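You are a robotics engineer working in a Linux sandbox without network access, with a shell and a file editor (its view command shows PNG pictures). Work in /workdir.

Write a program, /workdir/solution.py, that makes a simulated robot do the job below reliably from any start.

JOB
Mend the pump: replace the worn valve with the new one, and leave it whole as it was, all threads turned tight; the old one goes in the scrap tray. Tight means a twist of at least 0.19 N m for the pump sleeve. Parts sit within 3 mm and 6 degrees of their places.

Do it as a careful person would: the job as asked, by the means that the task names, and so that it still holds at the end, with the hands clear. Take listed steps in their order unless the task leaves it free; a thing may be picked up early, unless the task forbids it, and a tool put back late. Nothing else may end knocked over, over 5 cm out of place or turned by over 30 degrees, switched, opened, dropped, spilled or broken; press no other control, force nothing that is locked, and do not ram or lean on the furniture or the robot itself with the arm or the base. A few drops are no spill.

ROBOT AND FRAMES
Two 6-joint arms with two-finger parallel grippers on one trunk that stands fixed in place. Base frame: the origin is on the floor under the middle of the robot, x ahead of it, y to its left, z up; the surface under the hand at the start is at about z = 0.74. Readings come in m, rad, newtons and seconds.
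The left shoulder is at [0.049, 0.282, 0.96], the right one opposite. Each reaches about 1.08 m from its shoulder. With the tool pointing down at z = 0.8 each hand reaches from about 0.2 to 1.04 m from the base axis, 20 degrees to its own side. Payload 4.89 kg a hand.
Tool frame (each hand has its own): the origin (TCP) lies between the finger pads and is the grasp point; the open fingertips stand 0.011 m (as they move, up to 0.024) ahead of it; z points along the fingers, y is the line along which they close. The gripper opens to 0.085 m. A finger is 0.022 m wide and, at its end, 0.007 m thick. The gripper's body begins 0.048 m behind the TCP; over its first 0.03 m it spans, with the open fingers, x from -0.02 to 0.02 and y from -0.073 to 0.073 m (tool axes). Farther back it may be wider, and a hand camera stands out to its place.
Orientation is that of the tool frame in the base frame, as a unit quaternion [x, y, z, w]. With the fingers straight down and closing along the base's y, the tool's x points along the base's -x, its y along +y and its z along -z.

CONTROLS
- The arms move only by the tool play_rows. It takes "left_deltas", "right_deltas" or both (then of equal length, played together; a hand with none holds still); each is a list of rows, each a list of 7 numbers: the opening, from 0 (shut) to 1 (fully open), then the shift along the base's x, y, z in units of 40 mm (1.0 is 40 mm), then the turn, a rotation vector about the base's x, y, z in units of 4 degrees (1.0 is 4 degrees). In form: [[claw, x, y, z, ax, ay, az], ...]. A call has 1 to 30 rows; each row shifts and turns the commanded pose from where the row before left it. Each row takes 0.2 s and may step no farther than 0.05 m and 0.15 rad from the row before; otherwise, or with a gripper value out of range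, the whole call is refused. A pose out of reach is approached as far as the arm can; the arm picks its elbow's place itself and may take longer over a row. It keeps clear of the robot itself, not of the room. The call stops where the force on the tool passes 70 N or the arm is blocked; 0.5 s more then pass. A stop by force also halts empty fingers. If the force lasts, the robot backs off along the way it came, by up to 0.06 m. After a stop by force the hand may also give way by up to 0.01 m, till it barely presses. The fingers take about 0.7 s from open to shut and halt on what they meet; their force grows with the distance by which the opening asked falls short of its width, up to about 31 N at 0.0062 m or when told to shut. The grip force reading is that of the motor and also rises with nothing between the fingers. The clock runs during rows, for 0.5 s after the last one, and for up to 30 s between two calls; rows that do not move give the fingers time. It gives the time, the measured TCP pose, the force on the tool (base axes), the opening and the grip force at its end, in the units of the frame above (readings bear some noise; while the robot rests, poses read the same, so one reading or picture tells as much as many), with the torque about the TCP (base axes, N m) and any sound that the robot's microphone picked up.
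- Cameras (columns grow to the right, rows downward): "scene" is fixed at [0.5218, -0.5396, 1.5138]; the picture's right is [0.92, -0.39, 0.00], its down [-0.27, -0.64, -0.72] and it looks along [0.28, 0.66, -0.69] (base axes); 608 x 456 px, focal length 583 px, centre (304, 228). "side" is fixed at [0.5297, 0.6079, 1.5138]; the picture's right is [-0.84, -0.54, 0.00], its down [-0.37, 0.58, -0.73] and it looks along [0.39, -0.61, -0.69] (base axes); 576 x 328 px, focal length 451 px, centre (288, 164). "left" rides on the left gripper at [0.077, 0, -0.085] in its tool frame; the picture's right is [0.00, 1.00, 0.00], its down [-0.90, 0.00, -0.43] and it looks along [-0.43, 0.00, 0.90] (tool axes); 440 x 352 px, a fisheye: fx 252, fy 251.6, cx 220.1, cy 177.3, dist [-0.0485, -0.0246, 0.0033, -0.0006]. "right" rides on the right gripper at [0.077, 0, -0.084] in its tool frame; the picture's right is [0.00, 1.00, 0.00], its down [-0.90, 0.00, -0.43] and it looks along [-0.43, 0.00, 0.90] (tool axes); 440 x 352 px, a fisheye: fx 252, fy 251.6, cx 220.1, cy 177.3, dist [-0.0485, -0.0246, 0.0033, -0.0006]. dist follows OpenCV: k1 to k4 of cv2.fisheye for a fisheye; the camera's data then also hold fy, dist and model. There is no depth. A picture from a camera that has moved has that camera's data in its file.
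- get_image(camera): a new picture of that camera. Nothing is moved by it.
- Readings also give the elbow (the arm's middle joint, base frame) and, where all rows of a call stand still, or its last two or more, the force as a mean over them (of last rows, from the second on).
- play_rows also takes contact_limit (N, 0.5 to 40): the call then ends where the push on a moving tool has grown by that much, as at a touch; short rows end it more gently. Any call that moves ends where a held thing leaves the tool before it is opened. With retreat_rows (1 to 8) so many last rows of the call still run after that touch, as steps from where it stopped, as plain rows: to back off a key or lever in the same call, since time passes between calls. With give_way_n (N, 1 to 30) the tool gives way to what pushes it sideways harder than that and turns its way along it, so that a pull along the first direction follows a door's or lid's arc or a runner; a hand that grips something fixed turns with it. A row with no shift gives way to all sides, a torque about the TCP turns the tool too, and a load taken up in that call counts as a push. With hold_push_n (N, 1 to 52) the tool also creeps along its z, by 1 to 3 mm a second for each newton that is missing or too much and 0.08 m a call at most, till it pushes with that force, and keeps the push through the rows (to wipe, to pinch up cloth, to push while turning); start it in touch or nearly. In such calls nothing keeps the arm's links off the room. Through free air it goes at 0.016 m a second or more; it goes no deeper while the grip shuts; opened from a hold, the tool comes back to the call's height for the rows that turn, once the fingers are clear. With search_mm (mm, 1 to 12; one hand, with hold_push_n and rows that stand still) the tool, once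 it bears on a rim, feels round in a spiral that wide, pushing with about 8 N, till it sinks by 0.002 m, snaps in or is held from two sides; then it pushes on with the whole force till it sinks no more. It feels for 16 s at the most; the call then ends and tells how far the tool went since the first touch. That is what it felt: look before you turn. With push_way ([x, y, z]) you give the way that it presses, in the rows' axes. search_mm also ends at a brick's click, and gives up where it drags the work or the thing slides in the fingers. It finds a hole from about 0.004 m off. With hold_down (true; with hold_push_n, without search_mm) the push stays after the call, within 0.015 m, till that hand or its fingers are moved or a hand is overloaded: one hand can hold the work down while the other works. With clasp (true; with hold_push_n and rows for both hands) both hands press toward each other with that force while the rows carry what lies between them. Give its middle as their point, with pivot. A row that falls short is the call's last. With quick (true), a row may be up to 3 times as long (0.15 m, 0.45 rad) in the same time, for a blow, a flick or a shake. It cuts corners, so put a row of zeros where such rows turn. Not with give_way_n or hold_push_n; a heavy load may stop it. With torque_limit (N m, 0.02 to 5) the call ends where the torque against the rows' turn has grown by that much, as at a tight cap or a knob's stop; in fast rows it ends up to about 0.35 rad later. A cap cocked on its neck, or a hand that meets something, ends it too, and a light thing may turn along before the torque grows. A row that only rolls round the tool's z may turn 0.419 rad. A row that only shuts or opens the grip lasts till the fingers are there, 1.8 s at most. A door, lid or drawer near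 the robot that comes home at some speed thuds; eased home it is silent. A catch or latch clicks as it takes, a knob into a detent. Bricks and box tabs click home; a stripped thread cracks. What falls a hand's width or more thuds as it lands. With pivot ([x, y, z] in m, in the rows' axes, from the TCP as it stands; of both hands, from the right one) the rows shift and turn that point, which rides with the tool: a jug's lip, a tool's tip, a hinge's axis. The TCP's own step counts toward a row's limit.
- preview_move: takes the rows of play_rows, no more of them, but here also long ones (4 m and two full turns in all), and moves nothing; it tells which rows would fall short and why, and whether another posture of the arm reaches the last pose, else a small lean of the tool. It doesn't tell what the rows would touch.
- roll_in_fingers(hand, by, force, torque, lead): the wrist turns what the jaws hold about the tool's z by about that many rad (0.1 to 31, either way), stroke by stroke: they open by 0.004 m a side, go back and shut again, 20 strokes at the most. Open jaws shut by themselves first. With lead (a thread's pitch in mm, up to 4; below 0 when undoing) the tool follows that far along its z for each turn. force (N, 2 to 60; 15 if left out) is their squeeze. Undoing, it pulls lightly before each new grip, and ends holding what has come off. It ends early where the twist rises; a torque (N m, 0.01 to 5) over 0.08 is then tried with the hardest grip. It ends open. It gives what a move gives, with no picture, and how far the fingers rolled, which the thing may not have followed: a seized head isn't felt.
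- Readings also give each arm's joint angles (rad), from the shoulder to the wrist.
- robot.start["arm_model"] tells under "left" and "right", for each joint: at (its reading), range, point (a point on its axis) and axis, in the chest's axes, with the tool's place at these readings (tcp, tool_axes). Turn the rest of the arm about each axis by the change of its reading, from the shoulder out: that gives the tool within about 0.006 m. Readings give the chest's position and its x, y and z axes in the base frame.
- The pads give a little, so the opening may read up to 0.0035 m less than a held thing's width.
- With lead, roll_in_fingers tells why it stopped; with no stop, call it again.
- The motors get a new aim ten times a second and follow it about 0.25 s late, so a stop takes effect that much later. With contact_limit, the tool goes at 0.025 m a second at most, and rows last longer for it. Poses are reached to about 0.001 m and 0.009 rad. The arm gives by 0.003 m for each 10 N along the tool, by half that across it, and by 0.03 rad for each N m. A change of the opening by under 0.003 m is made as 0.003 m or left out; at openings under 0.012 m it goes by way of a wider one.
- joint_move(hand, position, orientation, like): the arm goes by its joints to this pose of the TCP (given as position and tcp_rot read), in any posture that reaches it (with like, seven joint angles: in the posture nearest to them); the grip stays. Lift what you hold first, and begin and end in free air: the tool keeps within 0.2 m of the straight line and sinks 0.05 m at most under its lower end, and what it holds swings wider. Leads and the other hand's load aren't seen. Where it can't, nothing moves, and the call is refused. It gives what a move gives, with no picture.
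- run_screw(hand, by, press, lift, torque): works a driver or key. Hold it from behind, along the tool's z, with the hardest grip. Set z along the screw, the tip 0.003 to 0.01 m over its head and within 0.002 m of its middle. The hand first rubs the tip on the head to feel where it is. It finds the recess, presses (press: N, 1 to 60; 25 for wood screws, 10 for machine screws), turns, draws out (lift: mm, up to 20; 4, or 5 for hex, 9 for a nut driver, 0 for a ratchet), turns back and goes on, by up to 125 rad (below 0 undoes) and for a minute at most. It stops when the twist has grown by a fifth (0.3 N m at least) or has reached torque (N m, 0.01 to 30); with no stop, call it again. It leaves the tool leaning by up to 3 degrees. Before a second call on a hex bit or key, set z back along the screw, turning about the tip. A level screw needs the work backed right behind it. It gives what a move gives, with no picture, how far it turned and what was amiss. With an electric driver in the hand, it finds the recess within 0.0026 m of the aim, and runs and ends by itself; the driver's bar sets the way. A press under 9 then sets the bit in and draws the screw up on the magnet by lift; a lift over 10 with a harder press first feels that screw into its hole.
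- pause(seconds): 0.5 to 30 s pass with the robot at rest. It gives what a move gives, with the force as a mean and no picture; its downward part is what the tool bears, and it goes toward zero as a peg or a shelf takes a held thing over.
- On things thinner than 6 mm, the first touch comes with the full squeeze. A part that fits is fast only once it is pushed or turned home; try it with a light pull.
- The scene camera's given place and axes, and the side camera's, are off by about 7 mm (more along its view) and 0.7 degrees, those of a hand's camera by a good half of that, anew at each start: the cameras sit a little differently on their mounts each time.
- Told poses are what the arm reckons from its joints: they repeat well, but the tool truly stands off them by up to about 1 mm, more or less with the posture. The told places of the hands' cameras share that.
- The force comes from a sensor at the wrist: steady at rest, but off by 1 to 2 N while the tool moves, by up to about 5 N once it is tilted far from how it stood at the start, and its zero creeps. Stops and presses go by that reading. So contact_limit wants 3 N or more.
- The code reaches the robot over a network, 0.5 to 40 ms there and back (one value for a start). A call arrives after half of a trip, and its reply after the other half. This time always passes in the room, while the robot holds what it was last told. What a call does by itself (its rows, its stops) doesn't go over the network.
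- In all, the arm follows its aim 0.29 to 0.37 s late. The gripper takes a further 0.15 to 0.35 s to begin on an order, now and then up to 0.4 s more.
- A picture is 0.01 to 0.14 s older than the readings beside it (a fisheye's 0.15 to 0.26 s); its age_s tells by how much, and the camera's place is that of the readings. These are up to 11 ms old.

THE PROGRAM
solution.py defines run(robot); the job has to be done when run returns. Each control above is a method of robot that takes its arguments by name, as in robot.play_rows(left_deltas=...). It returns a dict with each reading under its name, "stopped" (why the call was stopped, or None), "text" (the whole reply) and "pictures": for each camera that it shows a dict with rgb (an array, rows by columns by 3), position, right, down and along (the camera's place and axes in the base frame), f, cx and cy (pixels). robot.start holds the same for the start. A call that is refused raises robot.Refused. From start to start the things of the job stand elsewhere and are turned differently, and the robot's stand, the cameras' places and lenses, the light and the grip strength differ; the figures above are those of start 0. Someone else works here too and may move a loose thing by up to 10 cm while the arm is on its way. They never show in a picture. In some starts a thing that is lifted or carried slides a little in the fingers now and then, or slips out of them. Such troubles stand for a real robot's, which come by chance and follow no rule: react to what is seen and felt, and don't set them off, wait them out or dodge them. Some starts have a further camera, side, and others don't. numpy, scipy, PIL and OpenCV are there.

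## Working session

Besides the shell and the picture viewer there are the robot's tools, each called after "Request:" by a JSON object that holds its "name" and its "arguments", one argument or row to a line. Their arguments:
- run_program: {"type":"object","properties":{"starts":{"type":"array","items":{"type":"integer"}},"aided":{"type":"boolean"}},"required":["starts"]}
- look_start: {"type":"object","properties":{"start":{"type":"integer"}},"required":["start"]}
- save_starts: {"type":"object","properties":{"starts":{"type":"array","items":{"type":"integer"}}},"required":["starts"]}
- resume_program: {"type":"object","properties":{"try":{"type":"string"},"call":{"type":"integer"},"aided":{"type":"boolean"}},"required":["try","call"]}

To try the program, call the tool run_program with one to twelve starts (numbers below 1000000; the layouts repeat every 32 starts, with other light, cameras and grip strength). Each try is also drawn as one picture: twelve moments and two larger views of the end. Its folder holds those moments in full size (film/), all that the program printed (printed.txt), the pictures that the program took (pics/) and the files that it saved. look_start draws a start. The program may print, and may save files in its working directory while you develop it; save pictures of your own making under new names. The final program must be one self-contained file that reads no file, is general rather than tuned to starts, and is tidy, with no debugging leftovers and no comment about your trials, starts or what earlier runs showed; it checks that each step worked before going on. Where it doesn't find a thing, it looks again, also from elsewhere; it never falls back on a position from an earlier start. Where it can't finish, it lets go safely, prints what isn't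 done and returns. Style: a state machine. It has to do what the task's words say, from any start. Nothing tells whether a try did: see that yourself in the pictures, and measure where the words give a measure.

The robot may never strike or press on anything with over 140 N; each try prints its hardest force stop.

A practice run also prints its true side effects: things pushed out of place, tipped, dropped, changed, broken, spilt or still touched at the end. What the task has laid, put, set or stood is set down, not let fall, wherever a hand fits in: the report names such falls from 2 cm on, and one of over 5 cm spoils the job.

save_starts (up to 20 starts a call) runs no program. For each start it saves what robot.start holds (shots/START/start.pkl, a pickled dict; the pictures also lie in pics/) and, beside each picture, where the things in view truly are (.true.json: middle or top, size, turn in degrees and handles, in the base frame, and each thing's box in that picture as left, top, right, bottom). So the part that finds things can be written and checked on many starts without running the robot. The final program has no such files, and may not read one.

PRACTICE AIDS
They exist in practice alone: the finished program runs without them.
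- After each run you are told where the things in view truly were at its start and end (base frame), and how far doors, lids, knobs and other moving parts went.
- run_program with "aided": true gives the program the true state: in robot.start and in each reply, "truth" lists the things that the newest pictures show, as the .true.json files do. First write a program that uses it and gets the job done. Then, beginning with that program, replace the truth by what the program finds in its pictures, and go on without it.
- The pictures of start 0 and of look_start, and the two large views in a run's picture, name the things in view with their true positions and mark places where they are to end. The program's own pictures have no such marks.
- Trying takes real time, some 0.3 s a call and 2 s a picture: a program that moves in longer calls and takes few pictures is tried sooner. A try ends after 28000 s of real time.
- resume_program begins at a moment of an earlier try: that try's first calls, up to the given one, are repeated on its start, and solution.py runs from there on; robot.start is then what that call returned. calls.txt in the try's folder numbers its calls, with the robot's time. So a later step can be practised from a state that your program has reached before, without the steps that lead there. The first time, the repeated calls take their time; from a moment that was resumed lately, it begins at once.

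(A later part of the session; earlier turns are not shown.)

```bash
cd /workdir && cat src/core.py src/bench.py
```

```text
"""Mend the carboy pump: swap its worn valve for the new one and put it together again.

The job is a state machine (Job). It keeps a model of the bench (Bench), which it fills
from pictures (View) and uses to plan clear moves for the arms (Arm).
"""
from collections import Counter
from contextlib import suppress
from dataclasses import dataclass, replace
from functools import lru_cache, partial
from itertools import chain, islice, product

import cv2
import numpy as np
from scipy.spatial.transform import Rotation

TABLE_Z = 0.74
UP = np.array([0.0, 0.0, 1.0])
LEVEL = np.eye(3)


def turn(vector):
    return Rotation.from_rotvec(vector).as_matrix()


def unit(vectors):
    return vectors / np.linalg.norm(vectors, axis=-1, keepdims=True)


def heading(angle):
    return np.array([np.cos(angle), np.sin(angle), 0.0])


def tipped(yaw, tilt):
    """Axes whose z leans from the vertical by tilt, toward the heading yaw."""
    return turn(UP * yaw) @ turn([0, tilt, 0])


def apart(a, b):
    """Distance in the table's plane."""
    return np.linalg.norm(np.asarray(a)[..., :2] - np.asarray(b)[..., :2], axis=-1)


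def grid(*axes):
    return np.stack(np.meshgrid(*axes, indexing="ij"), -1).reshape(-1, len(axes))


def ring(radius, z, count=12):
    return np.array([radius * heading(2 * np.pi * k / count) + UP * z for k in range(count)])


def frame(half_x, half_y, z):
    """Points round a rectangle."""
    points = grid(*[np.linspace(-1, 1, 5)] * 2, [1])
    return points[np.abs(points[:, :2]).max(1) == 1] * [half_x, half_y, z]


# ------------------------------------------------------------------ shapes

def slab(half_x, half_y, corner, low, high, edge=0.0):
    """The signed distance to a box with rounded corners and edges."""
    def distance(p):
        a, b = np.abs(p[..., 0]) - half_x + corner, np.abs(p[..., 1]) - half_y + corner
        side = np.hypot(np.maximum(a, 0), np.maximum(b, 0)) + np.minimum(np.maximum(a, b), 0) - corner + edge
        lid = np.abs(p[..., 2] - (low + high) / 2) - (high - low) / 2 + edge
        return np.hypot(np.maximum(side, 0), np.maximum(lid, 0)) + np.minimum(np.maximum(side, lid), 0) - edge
    return distance


def disc(radius, low, high, edge=0.0):
    return slab(radius, radius, radius, low, high, edge)


def wedge(half_x, half_y, ridge_y, height):
    """The signed distance to a block that narrows to a ridge along x."""
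    def distance(p):
        y, z = p[..., 1] - ridge_y, p[..., 2] - height
        faces = [(side * y * height + z * run) / np.hypot(height, run) for side, run in ((1, half_y - ridge_y), (-1, half_y + ridge_y))]
        return np.max([*faces, -p[..., 2], np.abs(p[..., 0]) - half_x], axis=0)
    return distance


def hollow(outer, inner):
    return lambda p: np.maximum(outer(p), -inner(p))


@dataclass(eq=False)
class Solid:
    """A union of pieces at a place. Its origin is the middle of its foot; span is its bounding radius."""
    pieces: list
    height: float
    span: float
    place: np.ndarray = None
    axes: np.ndarray = None

    def at(self, place, axes=LEVEL):
        return replace(self, place=np.array(place, float), axes=axes)

    @property
    def axis(self):
        return self.axes[:, 2]

    @property
    def tilt(self):
        return np.arccos(np.clip(self.axis[2], -1, 1))

    @property
    def azimuth(self):
        return np.arctan2(self.axis[1], self.axis[0])

    @property
    def standing(self):
        return self.tilt < 0.3

    @property
    def inverted(self):
        return self.tilt > np.pi - 0.3

    @property
    def lying(self):
        return not (self.standing or self.inverted)

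    @property
    def middle(self):
        return self.place + self.axis * self.height / 2

    def distance(self, points):
        local = (points - self.place) @ self.axes
        return np.min([piece(local) for piece in self.pieces], axis=0)

    def miss(self, eye, rays, rounds=6):
        """The angle by which each ray passes the (convex) pieces; negative where it hits one."""
        start, ways = (eye - self.place) @ self.axes, rays @ self.axes
        best, rows, steps = np.full(len(rays), np.inf), np.arange(len(rays)), np.linspace(-1, 1, 7)
        for piece in self.pieces:
            depth, reach = rays @ (self.middle - eye), self.span
            for _ in range(rounds):
                depths = depth[:, None] + reach * steps
                values = piece(start + depths[..., None] * ways[:, None])
                nearest = values.argmin(1)
                depth, reach = depths[rows, nearest], reach / 3
            best = np.minimum(best, values[rows, nearest] / np.maximum(depth, 0.02))
        return best


@dataclass(eq=False)
class Part:
    """A loose, round part of the pump."""
    name: str
    steps: list     # its outside as discs from the foot up: radius, height, rounding of the edges
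    hem: float      # the lowest band of it, which mirrors the table and so doesn't show
    seat: float     # the height of its foot over the table, when it is in the pump
    width: float    # its width where it is gripped
    grip: float     # the height of that grip over its foot
    rim: float      # the opening at which the fingertips bear on its top
    colour: str = None

    def __post_init__(self):
        (self.radius, self.flange, _), (top_radius, self.height, _) = self.steps[0], self.steps[-1]
        pieces = [disc(radius, self.hem, height, edge) for radius, height, edge in self.steps]
        self.solid = Solid(pieces, self.height, np.hypot(self.radius, self.height / 2))
        self.hull = np.vstack([ring(radius, z, 16) for radius, height, _ in self.steps for z in (0, height)])
        self.lying_tilt = np.pi / 2 + np.arctan2(self.radius - top_radius, self.height - self.flange)

    def hold(self, solid):
        """The height of the grip over the foot and the width there; upside down, the part is taken by its foot."""
        return (self.flange * 0.4, 2 * self.radius) if solid.inverted else (self.grip, self.width)

    def resting(self, spot, axes=LEVEL):
        """The part with its middle over a spot and its lowest point at that spot's height."""
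        return self.solid.at(spot - axes[:, 2] * [1, 1, 0] * self.height / 2 - UP * (self.hull @ axes[2]).min(), axes)


VALVE_STEPS = [(0.013, 0.004, 0.0005), (0.005, 0.034, 0.0005)]
WORN = Part("worn valve", VALVE_STEPS, 0.002, 0.071, 0.010, 0.026, 0.0)
NEW = Part("new valve", VALVE_STEPS, 0.002, 0.071, 0.010, 0.026, 0.0, "red")
GUIDE = Part("valve guide", [(0.0195, 0.004, 0.0002), (0.0105, 0.028, 0.0005)], 0.0035, 0.075, 0.021, 0.021, 0.015)
BELLOWS = Part("pump bellows", [(0.0186, 0.046, 0.001)], 0.002, 0.079, 0.038, 0.026, 0.024)
PLUNGER = Part("pump plunger", [(0.023, 0.013, 0.001), (0.018, 0.034, 0.0015)], 0.001, 0.118, 0.0365, 0.021, 0.014, "blue")
SLEEVE = Part("pump sleeve", [(0.0284, 0.0255, 0.0015), (0.0271, 0.062, 0.003)], 0.001, 0.071, 0.056, 0.036, 0.043)

PLATE = Solid([slab(0.0542, 0.0742, 0.0025, 0, 0.018)], 0.018, 0.093)
PLATE_EDGE = Solid([hollow(PLATE.pieces[0], slab(0.052, 0.072, 0, -1, 1))], 0.018, 0.093)
BODY = Solid([disc(0.04, 0, 0.062, 0.004), disc(0.03, 0, 0.071), disc(0.0245, 0, 0.087)], 0.087, 0.06)
SPOUT = Solid([slab(0.066, 0.008, 0.008, 0, 0.075)], 0.075, 0.08)
KNOB = Solid([disc(0.0178, 0, 0.019, 0.0015), disc(0.0189, -0.0001, 0.0001)], 0.019, 0.03)
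TRAY = Solid([hollow(slab(0.065, 0.05, 0.01, 0, 0.022), slab(0.056, 0.041, 0.005, 0.004, 0.05))], 0.022, 0.085)
LEAFLET = Solid([wedge(0.22, 0.105, 0.057, 0.28)], 0.28, 0.3)
FLANKS = [Solid([slab(0.45, 0.3, 0, 0, 2)], 2, 1.2).at([0, y, 0]) for y in (-0.88, 0.88)]    # the unseen room beside the robot
TRAY_FLOOR = 0.004
KNOB_FOOT = SLEEVE.seat + SLEEVE.height

# What should be seen where, for a thing standing at the origin: points and a score for each colour.
PUMP_LOOKS = [(ring(0.006, 0.142, 4), {"blue": 2}), (ring(0.012, 0.095, 4), {"pale": 1, "green": -2}),
              (ring(0.047, 0.018, 8), {"wood": 1, "green": -2}), (ring(0.11, 0, 8), {"green": 1})]
PLATE_LOOKS = [(frame(0.05, 0.07, 0.018), {"green": -1}), (frame(0.064, 0.084, 0.01), {"wood": -1})]
SPOUT_LOOKS = [(grid(np.arange(0.06, 0.11, 0.005), [0], [0.062]), {"pale": 1})]
TRAY_LOOKS = [(np.vstack([frame(0.058, 0.043, 0.02), frame(0.03, 0.02, 0.01)]), {"yellow": 1, "green": -1}),
              (frame(0.076, 0.061, 0.01), {"yellow": -1})]
LEAFLET_LOOKS = [(np.vstack([frame(0.2, 0.088, 0), [0, -0.092, 0] + grid(np.linspace(-0.2, 0.2, 5), [0.15], [0.26]),
                             [0, -0.092, 0] + grid(np.linspace(-0.2, 0.2, 5), [0.075], [0.13])]), {"pale": 0.5, "green": -2}),
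                 (frame(0.225, 0.11, 0), {"green": 1})]


def fingertip(width):
    """How far the fingertips stand ahead of the TCP at this opening."""
    return np.interp(width, [0.02, 0.038, 0.056, 0.07, 0.085], [0.024, 0.0225, 0.0196, 0.016, 0.011])


@lru_cache(maxsize=None)
def finger_spheres(width):
    """Both fingers as spheres (x, y, z, radius) in the tool frame."""
    tip = fingertip(width)
    finger = np.vstack([
        grid([-0.0073, 0, 0.0073], [width / 2 + 0.0036], tip - np.arange(0.0036, 0.04, 0.0055), [0.0038]),
        grid([-0.007, 0.007], [width / 2 + 0.009], [tip - 0.026, tip - 0.035], [0.007]),
        grid([-0.009, 0.009], [width / 2 + 0.016], [tip - 0.045], [0.012]),
        grid([-0.009, 0.009], [width / 3 + 0.032], [tip - 0.06], [0.012]),
        grid([-0.009, 0.009], [width / 5 + 0.044], [tip / 2 - 0.061], [0.013]),
        grid([-0.009, 0.009], [width / 12 + 0.054], [-0.075], [0.014]),
        grid([-0.009, 0.009], [0.014], [-0.066], [0.018])])
    return np.vstack([finger, finger * [1, -1, 1, 1]])


HAND_SPHERES = np.array([[0, 0, -0.1, 0.045], [0, 0, -0.14, 0.046], [0, 0, -0.18, 0.05], [0, 0, -0.24, 0.065],
                         [-0.045, 0, -0.11, 0.027], [0.055, 0, -0.115, 0.021], [0.083, 0, -0.097, 0.028]])
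CAMERA_PLACE, CAMERA_WAY = np.array([0.077, 0, -0.085]), np.array([-0.43, 0, 0.9])


# ------------------------------------------------------------------ pictures

class View:
    """A picture with its camera model and its pixels sorted by colour."""

    def __init__(self, picture, arm=None):
        self.rgb = picture["rgb"].astype(np.float32)
        self.size = np.array(self.rgb.shape[1::-1])
        self.focal = np.array([picture["f"], picture.get("fy", picture["f"])])
        self.centre = np.array([picture["cx"], picture["cy"]])
        self.angles = np.linspace(0, 1.3, 600)
        if picture.get("model") == "fisheye":
            self.radii = self.angles * np.polyval([*picture["dist"][::-1], 1], self.angles ** 2)
        else:
            self.radii = np.tan(self.angles)
        u, _, vt = np.linalg.svd([picture["right"], picture["down"], picture["along"]])
        self.told = np.array(picture["position"]), u @ vt
        self.eye, self.axes = self.pose(arm.mount if arm else np.zeros(6))
        self.hidden = self.blind_spots(arm)
        self.sort_colours()

    def pose(self, mount):
        """The camera's place and axes, given the error of its mount (shift and turn)."""
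        eye, axes = self.told
        return eye + mount[:3] @ axes, turn(mount[3:]) @ axes

    def project(self, points):
        q = (points - self.eye) @ self.axes.T
        off = np.hypot(q[..., 0], q[..., 1]) + 1e-9
        radius = np.interp(np.arctan2(off, q[..., 2]), self.angles, self.radii, right=50)
        return self.centre + self.focal * q[..., :2] * (radius / off)[..., None]

    def bearings(self, pixels):
        q = (pixels - self.centre) / self.focal
        radius = np.linalg.norm(q, axis=-1, keepdims=True) + 1e-9
        angle = np.interp(radius, self.radii, self.angles)
        return np.concatenate([q / radius * np.sin(angle), np.cos(angle)], -1)

    def rays(self, pixels):
        return self.bearings(pixels) @ self.axes

    def on_level(self, pixels, z):
        rays = self.rays(pixels)
        return self.eye + rays * (z - self.eye[2]) / np.minimum(rays[..., 2:], -1e-3)

    def sample(self, image, points):
        """The image's values where these points show; zero where they don't."""
        columns, rows = np.moveaxis(np.clip(np.rint(self.project(points)).astype(int), 0, self.size - 1), -1, 0)
        return image[rows, columns] * ~self.hidden[rows, columns]

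    def blind_spots(self, arm):
        """The pixels at the picture's rim and, for a hand's camera, behind the fingers."""
        def spot(pixel, radius, value):
            cv2.circle(mask, np.rint(pixel).astype(int).tolist(), round(radius), value, -1)

        mask = np.full(self.rgb.shape[:2], arm is not None, np.uint8)
        if arm:
            spot(self.centre, 0.9 * self.focal[0], 0)
            for *centre, radius in finger_spheres(arm.width):
                centre = arm.place + arm.axes @ centre
                spot(self.project(centre), self.focal[0] * radius / np.linalg.norm(centre - self.eye) + 3, 1)
        return np.pad(mask[3:-3, 3:-3], 3, constant_values=1) > 0

    def sort_colours(self):
        """Colours are taken relative to the table's green, which cancels the camera's cast."""
        smooth = np.log(cv2.GaussianBlur(self.rgb, (0, 0), 0.7) + 4)
        red, blue, light = smooth[..., 0] - smooth[..., 1], smooth[..., 2] - smooth[..., 1], smooth[..., 1]
        top = grid(np.arange(0.45, 1.15, 0.01), np.arange(-0.6, 0.6, 0.01), [TABLE_Z])
        samples = np.stack([self.sample(channel, top) for channel in (red, blue, light)], 1)
        green = samples[(samples[:, 0] < -0.12) & (samples[:, 1] < -0.03) & (samples[:, 1] > -0.55)]
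        table = np.median(green, axis=0) if len(green) > 20 else [-0.33, -0.26, 4.95]
        red, blue, light = red - table[0], blue - table[1], light - table[2]
        self.green = (red < 0.19) & (red > -0.16) & (np.abs(blue) < 0.17) & (red + blue < 0.22) & (light > -1.3)
        self.wood = (red > 0.43) & (red < 0.85) & (blue > -0.35) & (blue < -0.02) & (light > -0.85)
        self.yellow = (blue < np.clip(light - 0.3, -0.35, -0.2)) & (red > 0.2) & (light > -0.9)
        self.red = red > 0.95
        self.blue = (blue > 0.28) & (blue - red > 0.2)
        self.pale = (red > 0.2) & (red < 0.48) & (blue > -0.02) & (blue < 0.36) & (light > -0.6)
        self.ground = self.green | self.wood | self.yellow

    def pixels(self, mask, near=None):
        """The visible pixels of a mask, or only those about a solid."""
        pixels = np.argwhere(mask & ~self.hidden)[:, ::-1]
        return pixels[self.within(near, self.rays(pixels), 0.015)] if near else pixels

    def within(self, solid, rays, slack):
        offset = solid.middle - self.eye
        return rays @ unit(offset) > np.sqrt(max(0, 1 - (solid.span + slack) ** 2 / (offset @ offset)))

    def covered(self, solids, rays, slack=0.012):
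        """Which rays hit one of the solids, or pass it by less than an angle."""
        hit = np.zeros(len(rays), bool)
        for solid in solids:
            near = self.within(solid, rays, 0.01) & ~hit
            hit[near] = solid.miss(self.eye, rays[near], 4) < slack
< truncated lines 324-331 >
...ys(pixels))]
        if not len(pixels):
            return np.zeros((0, 3))
        x, y = pixels.T
        outward = unit(np.stack([body[y, x - 1] - body[y, x + 1], body[y - 1, x] - body[y + 1, x]], 1) + 1e-9)
        steps = np.linspace(-2.5, 3.5, 13)
        across = (pixels[:, None] + steps[:, None] * outward[:, None]).astype(np.float32)
        backed = cv2.remap((outside & ~self.hidden).astype(np.uint8), across[:, -2:], None, cv2.INTER_NEAREST).all(1)
        colours = cv2.remap(self.rgb, across, None, cv2.INTER_LINEAR)
        colours -= colours[:, -2:].mean(1, keepdims=True)
        change = colours[:, :2].mean(1, keepdims=True)
        share = np.clip((colours * change).sum(-1) / ((change ** 2).sum(-1) + 1), 0, 1)
        depth = steps[0] - 0.25 + 0.5 * share.sum(1)
        return self.bearings(pixels + depth[:, None] * outward)[backed]

    def errors(self, solid, outline, mount=None):
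        """How many pixels each point of an outline lies outside the solid."""
        eye, axes = (self.eye, self.axes) if mount is None else self.pose(mount)
        return solid.miss(eye, outline @ axes) * self.focal[0]


def solve(errors, spread, scales):
    """Robust least squares. errors(x) gives pixels; x is expected within about +-spread of zero."""
    spread = np.array(spread, float)
    x, size = np.zeros(len(spread)), len(spread)
    for scale in scales:
        now = errors(x * spread)
        slopes = np.stack([(errors((x + 0.05 * step) * spread) - now) / 0.05 for step in np.eye(size)], 1)
        weighted = slopes.T / (1 + (now / scale) ** 2) ** 2 / 4
        x -= np.linalg.solve(weighted @ slopes + np.eye(size), weighted @ now + x)
    return x * spread


def posed(points, poses):
    """A thing's points for each of its poses (x, y, yaw) on the table."""
    (x, y, z), cos, sin = points.T, np.cos(poses[:, 2:]), np.sin(poses[:, 2:])
    return np.stack(np.broadcast_arrays(poses[:, :1] + cos * x - sin * y, poses[:, 1:2] + sin * x + cos * y, TABLE_Z + z), -1)


def vote(views, looks, poses):
    """For each pose, how well the views agree with a thing's looks."""
    total = np.zeros(len(poses))
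    for points, scores in looks:
        world = posed(points, poses)
        for view in views:
            total += view.sample(sum(score * getattr(view, colour) for colour, score in scores.items()), world).mean(1)
    return total


def best_pose(views, solid, looks, poses, step, yaw_step, least):
    """The solid at the place, near one of the poses, that suits its looks best; None if no view scores enough."""
    if not len(poses):
        return None
    for shrink in (2, 4, 8, 16):
        scores = vote(views, looks, poses)
        ties = poses[scores > scores.max() - 1e-6]
        best = ties[np.argmin(apart(ties, ties.mean(0)))]
        poses = best + grid(*[np.arange(-3, 4)] * 3) * [step, step, yaw_step] / shrink
    if max(vote([view], looks, best[None])[0] for view in views) < least:
        return None
    return solid.at([*best[:2], TABLE_Z], turn(UP * best[2]))


# ------------------------------------------------------------------ the bench

class Bench:
    """What is known to stand where."""
    CELL = 0.01
    XS, YS = np.arange(0.25, 1.5, CELL), np.arange(-0.9, 0.9, CELL)
    CELLS = grid(XS, YS, [TABLE_Z])

    def __init__(self):
        self.seen_bare = np.zeros(len(self.CELLS), bool)
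        self.pump = self.plate = self.spout = self.tray = self.leaflet = None
        self.stack = [WORN, GUIDE, BELLOWS, PLUNGER, SLEEVE]
        self.loose, self.avoid = {}, []

    def seated(self, part):
        return part.solid.at(self.pump + UP * part.seat)

    def stack_top(self):
        return TABLE_Z + max([BODY.height] + [part.seat + part.height for part in self.stack])

    def uprights(self, skip=None):
        """All that stands up from the ground, which is the table, the plate and the tray."""
        solids = [self.leaflet, self.spout, self.plate and PLATE_EDGE.at(self.plate.place, self.plate.axes)]
        solids += [solid for part, solid in self.loose.items() if part is not skip]
        if self.pump is not None:
            solids += [BODY.at(self.pump)] + [self.seated(part) for part in self.stack if part is not skip]
        return [solid for solid in solids if solid]

    def obstacles(self, skip=None):
        return self.uprights(skip) + FLANKS + [solid for solid in (self.plate, self.tray) if solid]

    def note_bare(self, view):
        self.seen_bare |= view.sample(view.green, self.CELLS)

    def maps(self):
        """For each cell, how far it lies inside the bare table top, and inside the table's edge."""
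        bare = self.seen_bare.reshape(len(self.XS), len(self.YS)).astype(np.uint8)
        bare = cv2.morphologyEx(bare, cv2.MORPH_OPEN, np.ones((5, 5), np.uint8))
        _, labels = cv2.connectedComponents(bare)
        bare = (labels == 1 + np.bincount(labels.ravel(), minlength=2)[1:].argmax()).astype(np.uint8)
        top = np.zeros_like(bare)
        if bare.any():
            cv2.fillConvexPoly(top, cv2.convexHull(cv2.findNonZero(bare)), 1)
        return [self.CELL * cv2.distanceTransform(np.pad(mask, 1), cv2.DIST_L2, 3)[1:-1, 1:-1] for mask in (bare, top)]

    def on_table(self, points):
        index = np.rint((points[..., :2] - self.CELLS[0, :2]) / self.CELL).astype(int)
        index = np.clip(index, 0, [len(self.XS) - 1, len(self.YS) - 1])
        return self.maps()[1][index[..., 0], index[..., 1]] > 1.5 * self.CELL

    def free_spots(self, arm, skip=None):
        """A few spots of bare table with room for a part and for the arm over it, the handiest first."""
        bare, top = (distances.ravel() for distances in self.maps())
        spots, solids = self.CELLS[(bare > 0.05) & (top > 0.08)], self.obstacles(skip)
        room = np.min([solid.distance(spots + UP * 0.01) - (0.04 if solid is self.leaflet else 0) for solid in solids], axis=0)
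        reach = apart(spots, arm.base)
        cost = apart(spots, self.pump) + 3 * np.maximum(reach - 0.8, 0) + 3 * np.maximum(0.55 - reach, 0)
        order = np.argsort(cost + 6 * np.maximum(0.08 - room, 0))
        chosen = list(self.avoid)
        for spot in spots[order[room[order] > 0.05]]:
            if all(apart(spot, other) > 0.04 for other in chosen) and arm.room(Pose(spot + UP * 0.035), 0.06, solids) > 0.003:
                chosen.append(spot)
            if len(chosen) == len(self.avoid) + 5:
                break
        return chosen[len(self.avoid):]

    def find_furniture(self, views, keep_pump=False):
        """Place the pump, the tray and the leaflet, as far as the views show them."""
        def candidates(foot, step, yaws):
            poses = grid(np.arange(0.35, 1.4, step), np.arange(-0.8, 0.8, step), yaws)
            return poses[self.on_table(posed(foot, poses)).all(1)]

        body = best_pose(views, BODY, PUMP_LOOKS, candidates(ring(0.03, 0, 4), 0.012, [0.0]), 0.012, 0, 2.8)
        if body:
            self.pump = self.pump if keep_pump else body.place
            poses = candidates(ring(0.03, 0, 4), 0.025, np.arange(0, np.pi, 0.5))
            self.tray = best_pose(views, TRAY, TRAY_LOOKS, poses, 0.025, 0.5, 0.45)
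            poses = candidates(grid([-0.16, 0.16], [-0.06, 0.03], [0]), 0.03, np.arange(0, 2 * np.pi, 0.15))
            facing = apart(posed(np.array([[0, -0.1, 0]]), poses)[:, 0], self.pump) < apart(poses, self.pump)
            self.leaflet = best_pose(views, LEAFLET, LEAFLET_LOOKS, poses[facing], 0.03, 0.15, 0.5)

    def find_tray(self, view):
        """Place the tray anew, near where it was; tell whether the view shows it."""
        poses = self.tray.place * [1, 1, 0] + grid(*[np.arange(-0.16, 0.161, 0.02)] * 2, np.arange(0, np.pi, 0.4))
        tray = best_pose([view], TRAY, TRAY_LOOKS, poses, 0.02, 0.4, 0.35)
        self.tray = tray or self.tray
        return tray is not None

    def measure_pump(self, views, arm):
        """Fit the pump's axis and the error of the camera's mount together; tell whether they fit."""
        pump = self.pump
        knob = KNOB.at(pump + UP * KNOB_FOOT)
        plate = best_pose(views, PLATE, PLATE_LOOKS, grid(pump[:1], pump[1:2], np.arange(0, np.pi, 0.1)), 0.004, 0.1, -np.inf)
        outlines = [(view, view.outline(view.blue, ~view.blue, knob)[::2], view.outline(view.wood, view.green, plate)[::3])
                    for view in views]

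        def solids(x):
            return knob.at(knob.place + [*x[6:8], 0]), plate.at(pump + [*x[6:8], 0] + [*x[8:10], 0], plate.axes @ turn(UP * x[10]))

        def errors(x):
            return np.concatenate([view.errors(solid, outline, x[:6])
                                   for view, *both in outlines for solid, outline in zip(solids(x), both)])

        x = solve(errors, [0.004] * 3 + [0.008] * 3 + [0.01] * 2 + [0.002] * 2 + [0.1], [30, 15, 8, 4, 2, 1.5, 1, 1, 1])
        fitting = np.abs(errors(x)) < 1
        knob, self.plate = solids(x)
        self.pump = knob.place - UP * KNOB_FOOT
        if fitting.sum() < 60 * len(views) or fitting.mean() < 0.7:
            return False
        arm.mount = x[:6]
        for view in views:
            view.eye, view.axes = view.pose(arm.mount)
        yaws = np.arange(-np.pi, np.pi, 0.02)
        yaw = yaws[np.argmax(vote(views, SPOUT_LOOKS, grid(self.pump[:1], self.pump[1:2], yaws)))]
        self.spout = SPOUT.at(self.pump + 0.066 * heading(yaw), turn(UP * yaw))
        return True

    def strays(self, view, part):
        """Where the view shows a patch that may be the part and that nothing else explains, the likeliest first."""
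        level, speck = TABLE_Z + part.height / 3, np.ones((3, 3), np.uint8)
        pixels = np.moveaxis(np.indices(view.size), 0, -1).swapaxes(0, 1)
        table = self.on_table(view.on_level(pixels, level)) & ~view.hidden
        odd = cv2.morphologyEx((table & ~view.ground).astype(np.uint8), cv2.MORPH_OPEN, speck)
        odd[odd > 0] = ~view.covered(self.uprights(part), view.rays(pixels[odd > 0]))
        _, labels, stats, centres = cv2.connectedComponentsWithStats(cv2.morphologyEx(odd, cv2.MORPH_OPEN, speck))
        found = []
        for label in 1 + np.flatnonzero(stats[1:, cv2.CC_STAT_AREA] > 15):
            patch, middle = labels == label, view.on_level(centres[label], level)
            size = patch.sum() * (np.linalg.norm(middle - view.eye) / view.focal[0]) ** 2 / (np.pi * part.radius ** 2)
            around = cv2.dilate(patch.astype(np.uint8), speck, iterations=4) > patch
            if 0.35 < size < 3 and table[around].mean() > 0.7 and self.right_colour(view, patch, part):
                found.append((abs(np.log(size / 1.3)) - 3 * (table & view.ground)[around].mean(), middle))
        return [middle for _, middle in sorted(found, key=lambda pair: pair[0])]

    @staticmethod
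    def right_colour(view, where, part):
        return all((getattr(view, colour)[where].mean() > 0.3) == (colour == part.colour) for colour in ("red", "blue"))

    def fit_part(self, views, part, guesses, spread):
        """The best of the guesses, fitted to the part's outline in the views, or None if none fits.

        spread tells how far a guess may be off: across the table, in height, in azimuth and in tilt.
        """
        others = self.uprights(part)
        outlines = [(view, view.outline(~view.ground, view.ground, guesses[0], others)) for view in views]
        if min(len(outline) for _, outline in outlines) < 20:
            return None

        def errors(solid):
            return np.concatenate([view.errors(solid, outline) for view, outline in outlines])

        def fitted(guess):
            def moved(x):
                axes = tipped(guess.azimuth + x[3], guess.tilt + x[4])
                return guess.at(guess.middle + x[:3] - axes[:, 2] * part.height / 2, axes)
            return moved(solve(lambda x: errors(moved(x)), [spread[0], *spread], [12, 6, 3, 2, 1.5, 1, 1]))

        grounded = [solid for guess in guesses if abs((solid := fitted(guess)).middle[2] - guess.middle[2]) < 0.008]
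        best = min(grounded, key=lambda solid: np.minimum(np.abs(errors(solid)), 3).sum(), default=None)
        return best if best and all(self.agrees(view, part, best) for view in views) else None

    def agrees(self, view, part, solid):
        """Whether the part, placed so, fills its place in the view and has ground round it."""
        pixels = view.pixels(np.indices(view.hidden.shape).sum(0) % 2 == 0, solid)
        pixels = pixels[~view.covered(self.uprights(part), view.rays(pixels))]
        errors = solid.miss(view.eye, view.rays(pixels), 4) * view.focal[0]
        inside, around = (tuple(pixels[chosen, ::-1].T) for chosen in (errors < -1, (errors > 2) & (errors < 5)))
        if min(len(inside[0]), len(around[0])) < 15:
            return False
        return view.ground[inside].mean() < 0.3 and view.ground[around].mean() > 0.65 and self.right_colour(view, inside, part)

    def track(self, view, part, slack=0.03):
        """Place the part anew, if the view shows it near where it was; tell whether it does."""
        known = self.loose[part]
        solid = self.fit_part([view], part, [known], [0.004, 1e-5, 0.1 if known.lying else 1e-4, 1e-4])
        if not solid or apart(solid.middle, known.middle) > slack:
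            return False
        self.loose[part] = solid
        return True

    def identify(self, views, part, middle):
        """Place the part near a point, standing, lying or upside down; tell whether it is there."""
        spot = np.array([*middle[:2], self.ground_height(middle)])
        postures = [(0, 0)] + [(0, np.pi)] * (part is not BELLOWS) + [(k * np.pi / 4, part.lying_tilt) for k in range(8)]
        solid = self.fit_part(views, part, [part.resting(spot, tipped(*posture)) for posture in postures], [0.01, 0.005, 0.4, 0.1])
        if solid and not solid.lying:
            spot = np.array([*solid.middle[:2], self.ground_height(solid.middle)])
            upright = part.resting(spot, tipped(0, np.pi * round(solid.tilt / np.pi)))
            solid = self.fit_part(views[-1:], part, [upright], [0.004, 1e-5, 1e-4, 1e-4]) or solid
        if solid:
            self.loose[part] = solid
        return solid is not None

    def ground_height(self, point):
        if self.plate.distance(np.array([*point[:2], self.plate.middle[2]])) < 0:
            return TABLE_Z + PLATE.height
        return TABLE_Z + (TRAY_FLOOR if self.in_tray(point, 0) else 0)

    def in_tray(self, point, slack):
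        return (np.abs((point - self.tray.place) @ self.tray.axes)[:2] < np.array([0.056, 0.041]) - slack).all()

    def scrapped(self):
        return WORN in self.loose and self.in_tray(self.loose[WORN].middle, 0)

    def gone(self, view):
        """The loose parts in whose places the view shows bare table."""
        return [part for part, solid in self.loose.items()
                if view.sample(view.green, 0.3 * solid.middle + 0.7 * (solid.place + part.hull @ solid.axes.T)).all()]
```

```bash
cd /workdir && cat src/arm.py
```

```text
# ------------------------------------------------------------------ the arms

FULL_OPENING, FULL_STRETCH = 0.085, 0.805
ROW_TIME, ROW_SHIFT, ROW_TURN = 0.2, 0.04, np.radians(4)
FREE_SPEED, CARRY_SPEED = 0.2, 0.1
TOUCH = 4.0
SIDEWAYS_GIVE = 0.00025                 # m for each N
HOVER = 0.06
SPREAD, SNUG_SPREAD = 0.025, 0.012      # by how much the fingers are opened beyond a part's width
THREAD_PITCH = 0.003


class Setback(Exception):
    """A step didn't go as planned."""


class OutOfReach(Setback):
    """The arm can't get to where a step needs it."""


@dataclass(eq=False)
class Pose:
    """A pose of the tool. Its fingers close along a level line; it leans about that line."""
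    place: np.ndarray
    yaw: float = 0.0
    lean: float = 0.0

    def __post_init__(self):
        self.axes = tipped(self.yaw, self.lean) * [-1, 1, -1]

    def shifted(self, shift):
        return Pose(self.place + shift, self.yaw, self.lean)

    def raised(self, height):
        return self.shifted(UP * height)

    def line_to(self, goal, step, angle):
        count = int(np.ceil(max(np.linalg.norm(goal.place - self.place) / step,
                                np.hypot(goal.yaw - self.yaw, goal.lean - self.lean) / angle, 1)))
        return [Pose(self.place + k * (goal.place - self.place), self.yaw + k * (goal.yaw - self.yaw),
                     self.lean + k * (goal.lean - self.lean)) for k in np.arange(1, count + 1) / count]


class Arm:
    """One arm: its readings, its reach and its plain moves."""

    def __init__(self, robot, side):
        self.robot, self.side, self.sign = robot, side, 1 if side == "left" else -1
        self.base = np.add(robot.start["arm_model"][side]["point"][0], robot.start["chest position"])
        self.rest = Pose(np.array([0.45, 0.38 * self.sign, 1.16]), 0.0, -0.3)
        self.mount = np.zeros(6)
        self.held = self.held_width = self.in_hand = None
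        self.read(robot.start)
        self.opening = FULL_OPENING

    def read(self, reply):
        def reading(name):
            return np.array(reply[f"{self.side}_{name}"])

        self.place, self.axes = reading("position"), Rotation.from_quat(reading("tcp_rot")).as_matrix()
        self.force, self.twist = reading("wrist_force"), reading("ft_torque") @ self.axes[:, 2]
        self.width = float(reading("gripper_width"))
        self.stopped = reply.get("stopped") or ""
        joints = reading("joint angles")
        yaw = np.arctan2(-self.axes[0, 1], self.axes[1, 1])
        yaw += 2 * np.pi * round((self.sign * (joints[-1] - joints[0]) - yaw) / (2 * np.pi))
        self.pose = Pose(self.place, yaw, np.arctan2(-self.axes[:, 2] @ heading(yaw), -self.axes[2, 2]))

    def play(self, rows, **options):
        rows = [[self.opening / FULL_OPENING, *map(float, row)] for row in rows]
        self.read(self.robot.play_rows(**{f"{self.side}_deltas": rows}, **options))
        if self.held and self.width < self.held_width - 0.004:
            self.held = None
            raise Setback("a part slipped out of the fingers")

    def wait(self, rows=2):
        self.play([np.zeros(6)] * rows)

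    def move(self, goal, speed=None, **options):
        """Go straight to a pose; tell whether the way was free."""
        speed = speed or (CARRY_SPEED if self.held else FREE_SPEED)
        place, axes, rows = self.place, self.axes, []
        for pose in self.pose.line_to(goal, speed * ROW_TIME, 0.11):
            rows.append([*(pose.place - place) / ROW_SHIFT, *Rotation.from_matrix(pose.axes @ axes.T).as_rotvec() / ROW_TURN])
            place, axes = pose.place, pose.axes
        for first in range(0, len(rows), 30):
            self.play(rows[first:first + 30], **options)
            if self.stopped:
                return False
        if np.linalg.norm(goal.place - self.place) > 0.008:
            raise OutOfReach("the arm fell short of its aim")
        return True

    def go(self, goal, speed=None):
        if not self.move(goal, speed):
            raise Setback("the arm was stopped on its way")

    def feel_down(self, pose, beyond=0.006):
        """Sink to a pose and a little beyond; return how far over it the hand touched, or None."""
        for height, speed in ((0.035, 0.025), (0.018, 0.02), (0.007, 0.015), (-beyond, 0.006)):
            if self.place[2] > pose.place[2] + height + 0.002 and not self.move(pose.raised(height), speed, contact_limit=TOUCH):
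                return self.place[2] - pose.place[2]
        return None

    def feel_round(self):
        """Let a held part that bears on a rim feel for its way in, then ease off; tell whether it sank."""
        height = self.place[2]
        self.play([np.zeros(6)] * 2, hold_push_n=2 * TOUCH, search_mm=5)
        sank = height - self.place[2] > 0.002
        self.play([[*self.force[:2] * SIDEWAYS_GIVE / ROW_SHIFT, 0.003 / ROW_SHIFT, 0, 0, 0]])
        return sank

    def set_opening(self, opening):
        opening = min(max(opening, 0), FULL_OPENING)
        if abs(opening - self.opening) > 0.002 or abs(opening - self.width) > 0.004:
            self.opening = opening
            self.wait(1)

    def take(self, part, solid):
        """Shut the fingers on a part that stands so; tell whether they found its width."""
        self.set_opening(0)
        self.wait(1)
        if abs(self.width - part.hold(solid)[1]) > 0.003:
            return False
        self.note_hold(part, solid)
        return True

    def note_hold(self, part, solid):
        """Keep the part's pose in the tool frame; the pads square and centre it between them."""
        axis = solid.axis @ self.axes
        self.held, self.held_width = part, self.width
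        self.in_hand = part.solid.at((solid.place - self.place) @ self.axes * [1, 0, 1], tipped(0, np.arctan2(axis[0], axis[2])))

    def withdraw(self):
        """Let go of whatever the fingers hold and rise clear of it, as far as the arm reaches."""
        self.held = None
        self.set_opening(self.width + SPREAD)
        self.wait(1)
        for height in (HOVER, HOVER / 2):
            if self.links(self.pose.raised(height)) is not None:
                return self.go(self.pose.raised(height))

    def roll(self, by, torque):
        """Turn what lies between the jaws along its thread; return why that ended."""
        self.held = None
        self.read(self.robot.roll_in_fingers(hand=self.side, by=by, force=30, lead=np.sign(by) * THREAD_PITCH * 1000, torque=torque))
        return self.stopped

    def wring(self, torque):
        """Grip and turn clockwise in small steps, up to a torque; return the twist reached."""
        self.wait()
        slack = self.twist
        self.set_opening(0)
        for _ in range(12):
            self.play([[0, 0, 0, 0, 0, -0.2]] * 2 + [np.zeros(6)] * 2)
            if slack - self.twist > torque:
                break
        return slack - self.twist

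    def look(self):
        self.wait()
        return View(self.robot.get_image(camera=self.side)["pictures"][self.side], self)

    def links(self, pose, stretch=FULL_STRETCH):
        """The wrist and forearm as spheres, or None where the arm can't take this pose."""
        way = pose.axes[:, 2]
        wrist = pose.place - 0.242 * way - self.base
        radius = np.hypot(*wrist[:2])
        if radius < 0.22:
            return None
        azimuth = np.arctan2(wrist[1], wrist[0]) + self.sign * np.arcsin(0.133 / radius)
        across = heading(azimuth + np.pi / 2)
        if abs(way @ across) > 0.9 or abs(pose.yaw - azimuth) > 2.75:
            return None
        bend = wrist - 0.1 * unit(np.cross(way, across))
        end = bend + self.sign * 0.133 * across
        length = np.linalg.norm(end)
        if not 0.22 < length < stretch:
            return None
        along = (length ** 2 + 0.425 ** 2 - 0.392 ** 2) / (2 * length)
        elbow = unit(end) * along + np.cross(unit(end), across) * np.sqrt(0.425 ** 2 - along ** 2)
        centres = np.vstack([np.linspace(bend, end, 3), np.linspace(end, elbow, 13)[1:]])
        return np.column_stack([self.base + centres, [0.06] * 3 + [0.046] * 11 + [0.06]])

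    def room(self, pose, opening, solids, load=()):
        """The least gap between the solids and the arm with its load; negative if it hits them or the table, or can't reach."""
        links = self.links(pose)
        if links is None:
            return -1.0
        spheres = np.vstack([finger_spheres(round(opening, 3)), HAND_SPHERES, *[[*point, 0] for point in load]])
        spheres[:, :3] = pose.place + spheres[:, :3] @ pose.axes.T
        spheres = np.vstack([spheres, links])
        if (spheres[:, 2] - spheres[:, 3])[spheres[:, 3] > 0].min() < TABLE_Z + 0.001:
            return -1.0
        return min([1.0] + [(solid.distance(spheres[:, :3]) - spheres[:, 3]).min() for solid in solids])

    def way(self, start, goal, room):
        """The corners of the lowest way between two poses on which there is room, or an empty list."""
        def over(pose, z, stretch):
            pose = pose.raised(z - pose.place[2])
            for _ in range(25):
                if self.links(pose, stretch) is not None:
                    break
                pose = pose.shifted(0.01 * unit((self.base - pose.place) * [1, 1, 0]))
            return pose

        def clear(way, gap):
            first, last = min(gap, room(start) - 0.003), np.clip(room(goal) - 0.004, 0, gap)
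            leasts = [first, gap, last] if len(way) > 2 else [last]
            return all(room(pose) >= least for a, b, least in zip(way, way[1:], leasts) for pose in a.line_to(b, 0.015, 0.15))

        heights = np.arange(max(start.place[2], goal.place[2]), 1.26, 0.02)
        ways = (way for gap, stretch in product((0.015, 0.005), (FULL_STRETCH, 0.76, 0.7))
                for way in chain([[start, goal]], ([start, over(start, z, stretch), over(goal, z, stretch), goal] for z in heights))
                if clear(way, gap))
        return next(ways, [])[1:]

    def travel(self, goal, bench, opening=None):
        """Go to a pose clear of all on the bench, if need be by way of the rest pose."""
        opening = self.opening if opening is None else opening
        load = self.in_hand.place + self.held.hull @ self.in_hand.axes.T if self.held else ()
        room = partial(self.room, opening=self.width if self.held else max(opening, self.width), solids=bench.obstacles(self.held), load=load)
        way = self.way(self.pose, goal, room)
        if not way:
            legs = self.way(self.pose, self.rest, room), self.way(self.rest, goal, room)
            if not all(legs):
                raise OutOfReach("there is no clear way for the arm")
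            way = legs[0] + legs[1]
        if len(way) > 1:
            self.go(way.pop(0))
        if not self.held:
            self.opening = min(opening, FULL_OPENING)
        for pose in way:
            self.go(pose)


# ------------------------------------------------------------------ grips, pushes and releases

YAWS = sorted(np.radians(np.arange(-210, 211, 15)), key=abs)
LEANS = np.radians([0, -10, 10, -20, 20, -30, 30, -40, 40, -50, 50, -60, 60])
MOST_LEAN = np.radians(68)
ROOMY, SNUG = 0.012, 0.0015     # margins round the hand
BITE = 0.006                    # how far the fingertips reach past the point that they grip


def fits(arm, pose, width, solids, margin, spread=SPREAD):
    """Whether the hand, shut and open, has room at a pose and can come down on it."""
    return (arm.links(pose, FULL_STRETCH - margin) is not None and arm.links(pose.raised(HOVER + 0.01)) is not None
            and all(arm.room(pose, min(opening, FULL_OPENING), solids) > margin for opening in (width + spread, width)))


def grips(arm, bench, part, solid, leans=LEANS, plain_yaw=0.0):
    """The poses in which the hand can take a part, each with its opening, the roomiest and plainest first."""
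    height, width = part.hold(solid)
    solids = bench.obstacles(part)
    flange = replace(solid, pieces=solid.pieces[:1]) if width < 2 * part.radius - 0.004 else None
    fingers = finger_spheres(width)
    yaws = solid.azimuth + np.pi * np.arange(-2, 3) if solid.lying else YAWS
    plain_lean = 0.35 if solid.lying else 0.7 if solid.inverted else 0.0
    choices = sorted(product(yaws, leans), key=lambda c: abs(c[0] - plain_yaw) + 5 * abs(abs(c[1]) - plain_lean))
    floor = bench.ground_height(solid.middle) + 0.002

    def poses(yaw, lean):
        """From the usual height of the grip upward, those in which the fingers clear the ground and the part's flange."""
        axes = Pose(solid.place, yaw, lean).axes
        for higher in (0, 0.003, 0.006):
            place = solid.place + solid.axis * (height + higher) - axes[:, 2] * (fingertip(width) - BITE)
            centres = place + fingers[:, :3] @ axes.T
            lift = UP * max(0, floor - (centres[:, 2] - fingers[:, 3]).min())
            if not flange or (flange.distance(centres + lift) - fingers[:, 3]).min() > 0.0007:
                yield Pose(place + lift, yaw, lean)

    for (margin, spread, heights), choice in product([(ROOMY, SPREAD, 1), (SNUG, SPREAD, 1), (SNUG, SNUG_SPREAD, 3)], choices):
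        for pose in islice(poses(*choice), heights):
            if fits(arm, pose, width, solids, margin, spread):
                yield pose, width + spread


def strokes(arm, bench, part):
    """The first and last poses of strokes in which the shut fingers can push a loose part toward free room, the best first."""
    solid, solids, spots = bench.loose[part], bench.obstacles(part), bench.free_spots(arm, part) or [bench.pump]
    hull, shares = solid.place + part.hull @ solid.axes.T, np.linspace(0, 1, 11)
    floor = bench.ground_height(solid.middle) + 0.004

    def cost(shift):
        goal = solid.middle + shift
        return apart(spots, goal).min() - 5 * min([0.08] + [other.distance(goal) for other in solids])

    def jams(shift, other):
        return other.distance(hull + shares[:, None, None] * shift).min() < min(other.distance(hull).min() - 0.002, 0.004)

    for shift in sorted(np.vstack([ring(length, 0, 16) @ bench.plate.axes.T for length in (0.025, 0.05, 0.09, 0.13)]), key=cost):
        if any(jams(shift, other) for other in solids):
            continue
        way = unit(shift)
        behind = solid.middle + way * (((hull - solid.middle) @ way).min() - 0.016)
        for lean, aside, yaw in product(LEANS[:7], (0, 0.006, -0.006), np.arctan2(way[1], way[0]) + np.pi / 2 * np.arange(-4, 5)):
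            tips = np.array([*behind[:2], floor + 0.011 * abs(np.sin(lean))]) + aside * np.cross(UP, way)
            first = Pose(tips - Pose(tips, yaw, lean).axes[:, 2] * fingertip(0), yaw, lean)
            if arm.room(first, 0, [solid]) > 0 and all(fits(arm, first.shifted(share * shift), 0, solids, 0.003, 0) for share in shares):
                yield first, first.shifted(shift)
                break


def release_pose(arm, bench, part, in_hand, width, margins, spots, tilt=0.0, askew=(0.0,)):
    """A pose in which the hand rests the part on one of the spots with this tilt, or None.

    askew lists by how much the tilt may fall short, for the part to settle by itself.
    A part is laid with its top toward the arm, which can then stand it up.
    """
    solids = bench.obstacles(part)
    pitch = np.arctan2(-in_hand.axis[0], -in_hand.axis[2])
    exact = min(((sign * tilt - pitch + np.pi) % (2 * np.pi) - np.pi for sign in (1, -1)), key=abs)
    leans = [lean for lean in exact - np.sign(exact) * np.minimum(askew, abs(exact)) if abs(lean) < MOST_LEAN]
    for margin, lean, spot in product(margins, leans, spots):
        inward = unit((arm.base - spot) * [1, 1, 0])
        for yaw in sorted(YAWS, key=lambda yaw: abs(yaw) - 3 * tilt * Pose(spot, yaw, lean).axes @ in_hand.axis @ inward):
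            axes = Pose(spot, yaw, lean).axes
            pose = Pose(part.resting(spot, axes @ in_hand.axes).place - axes @ in_hand.place, yaw, lean)
            if fits(arm, pose, width, solids, margin):
                return pose
    return None
```

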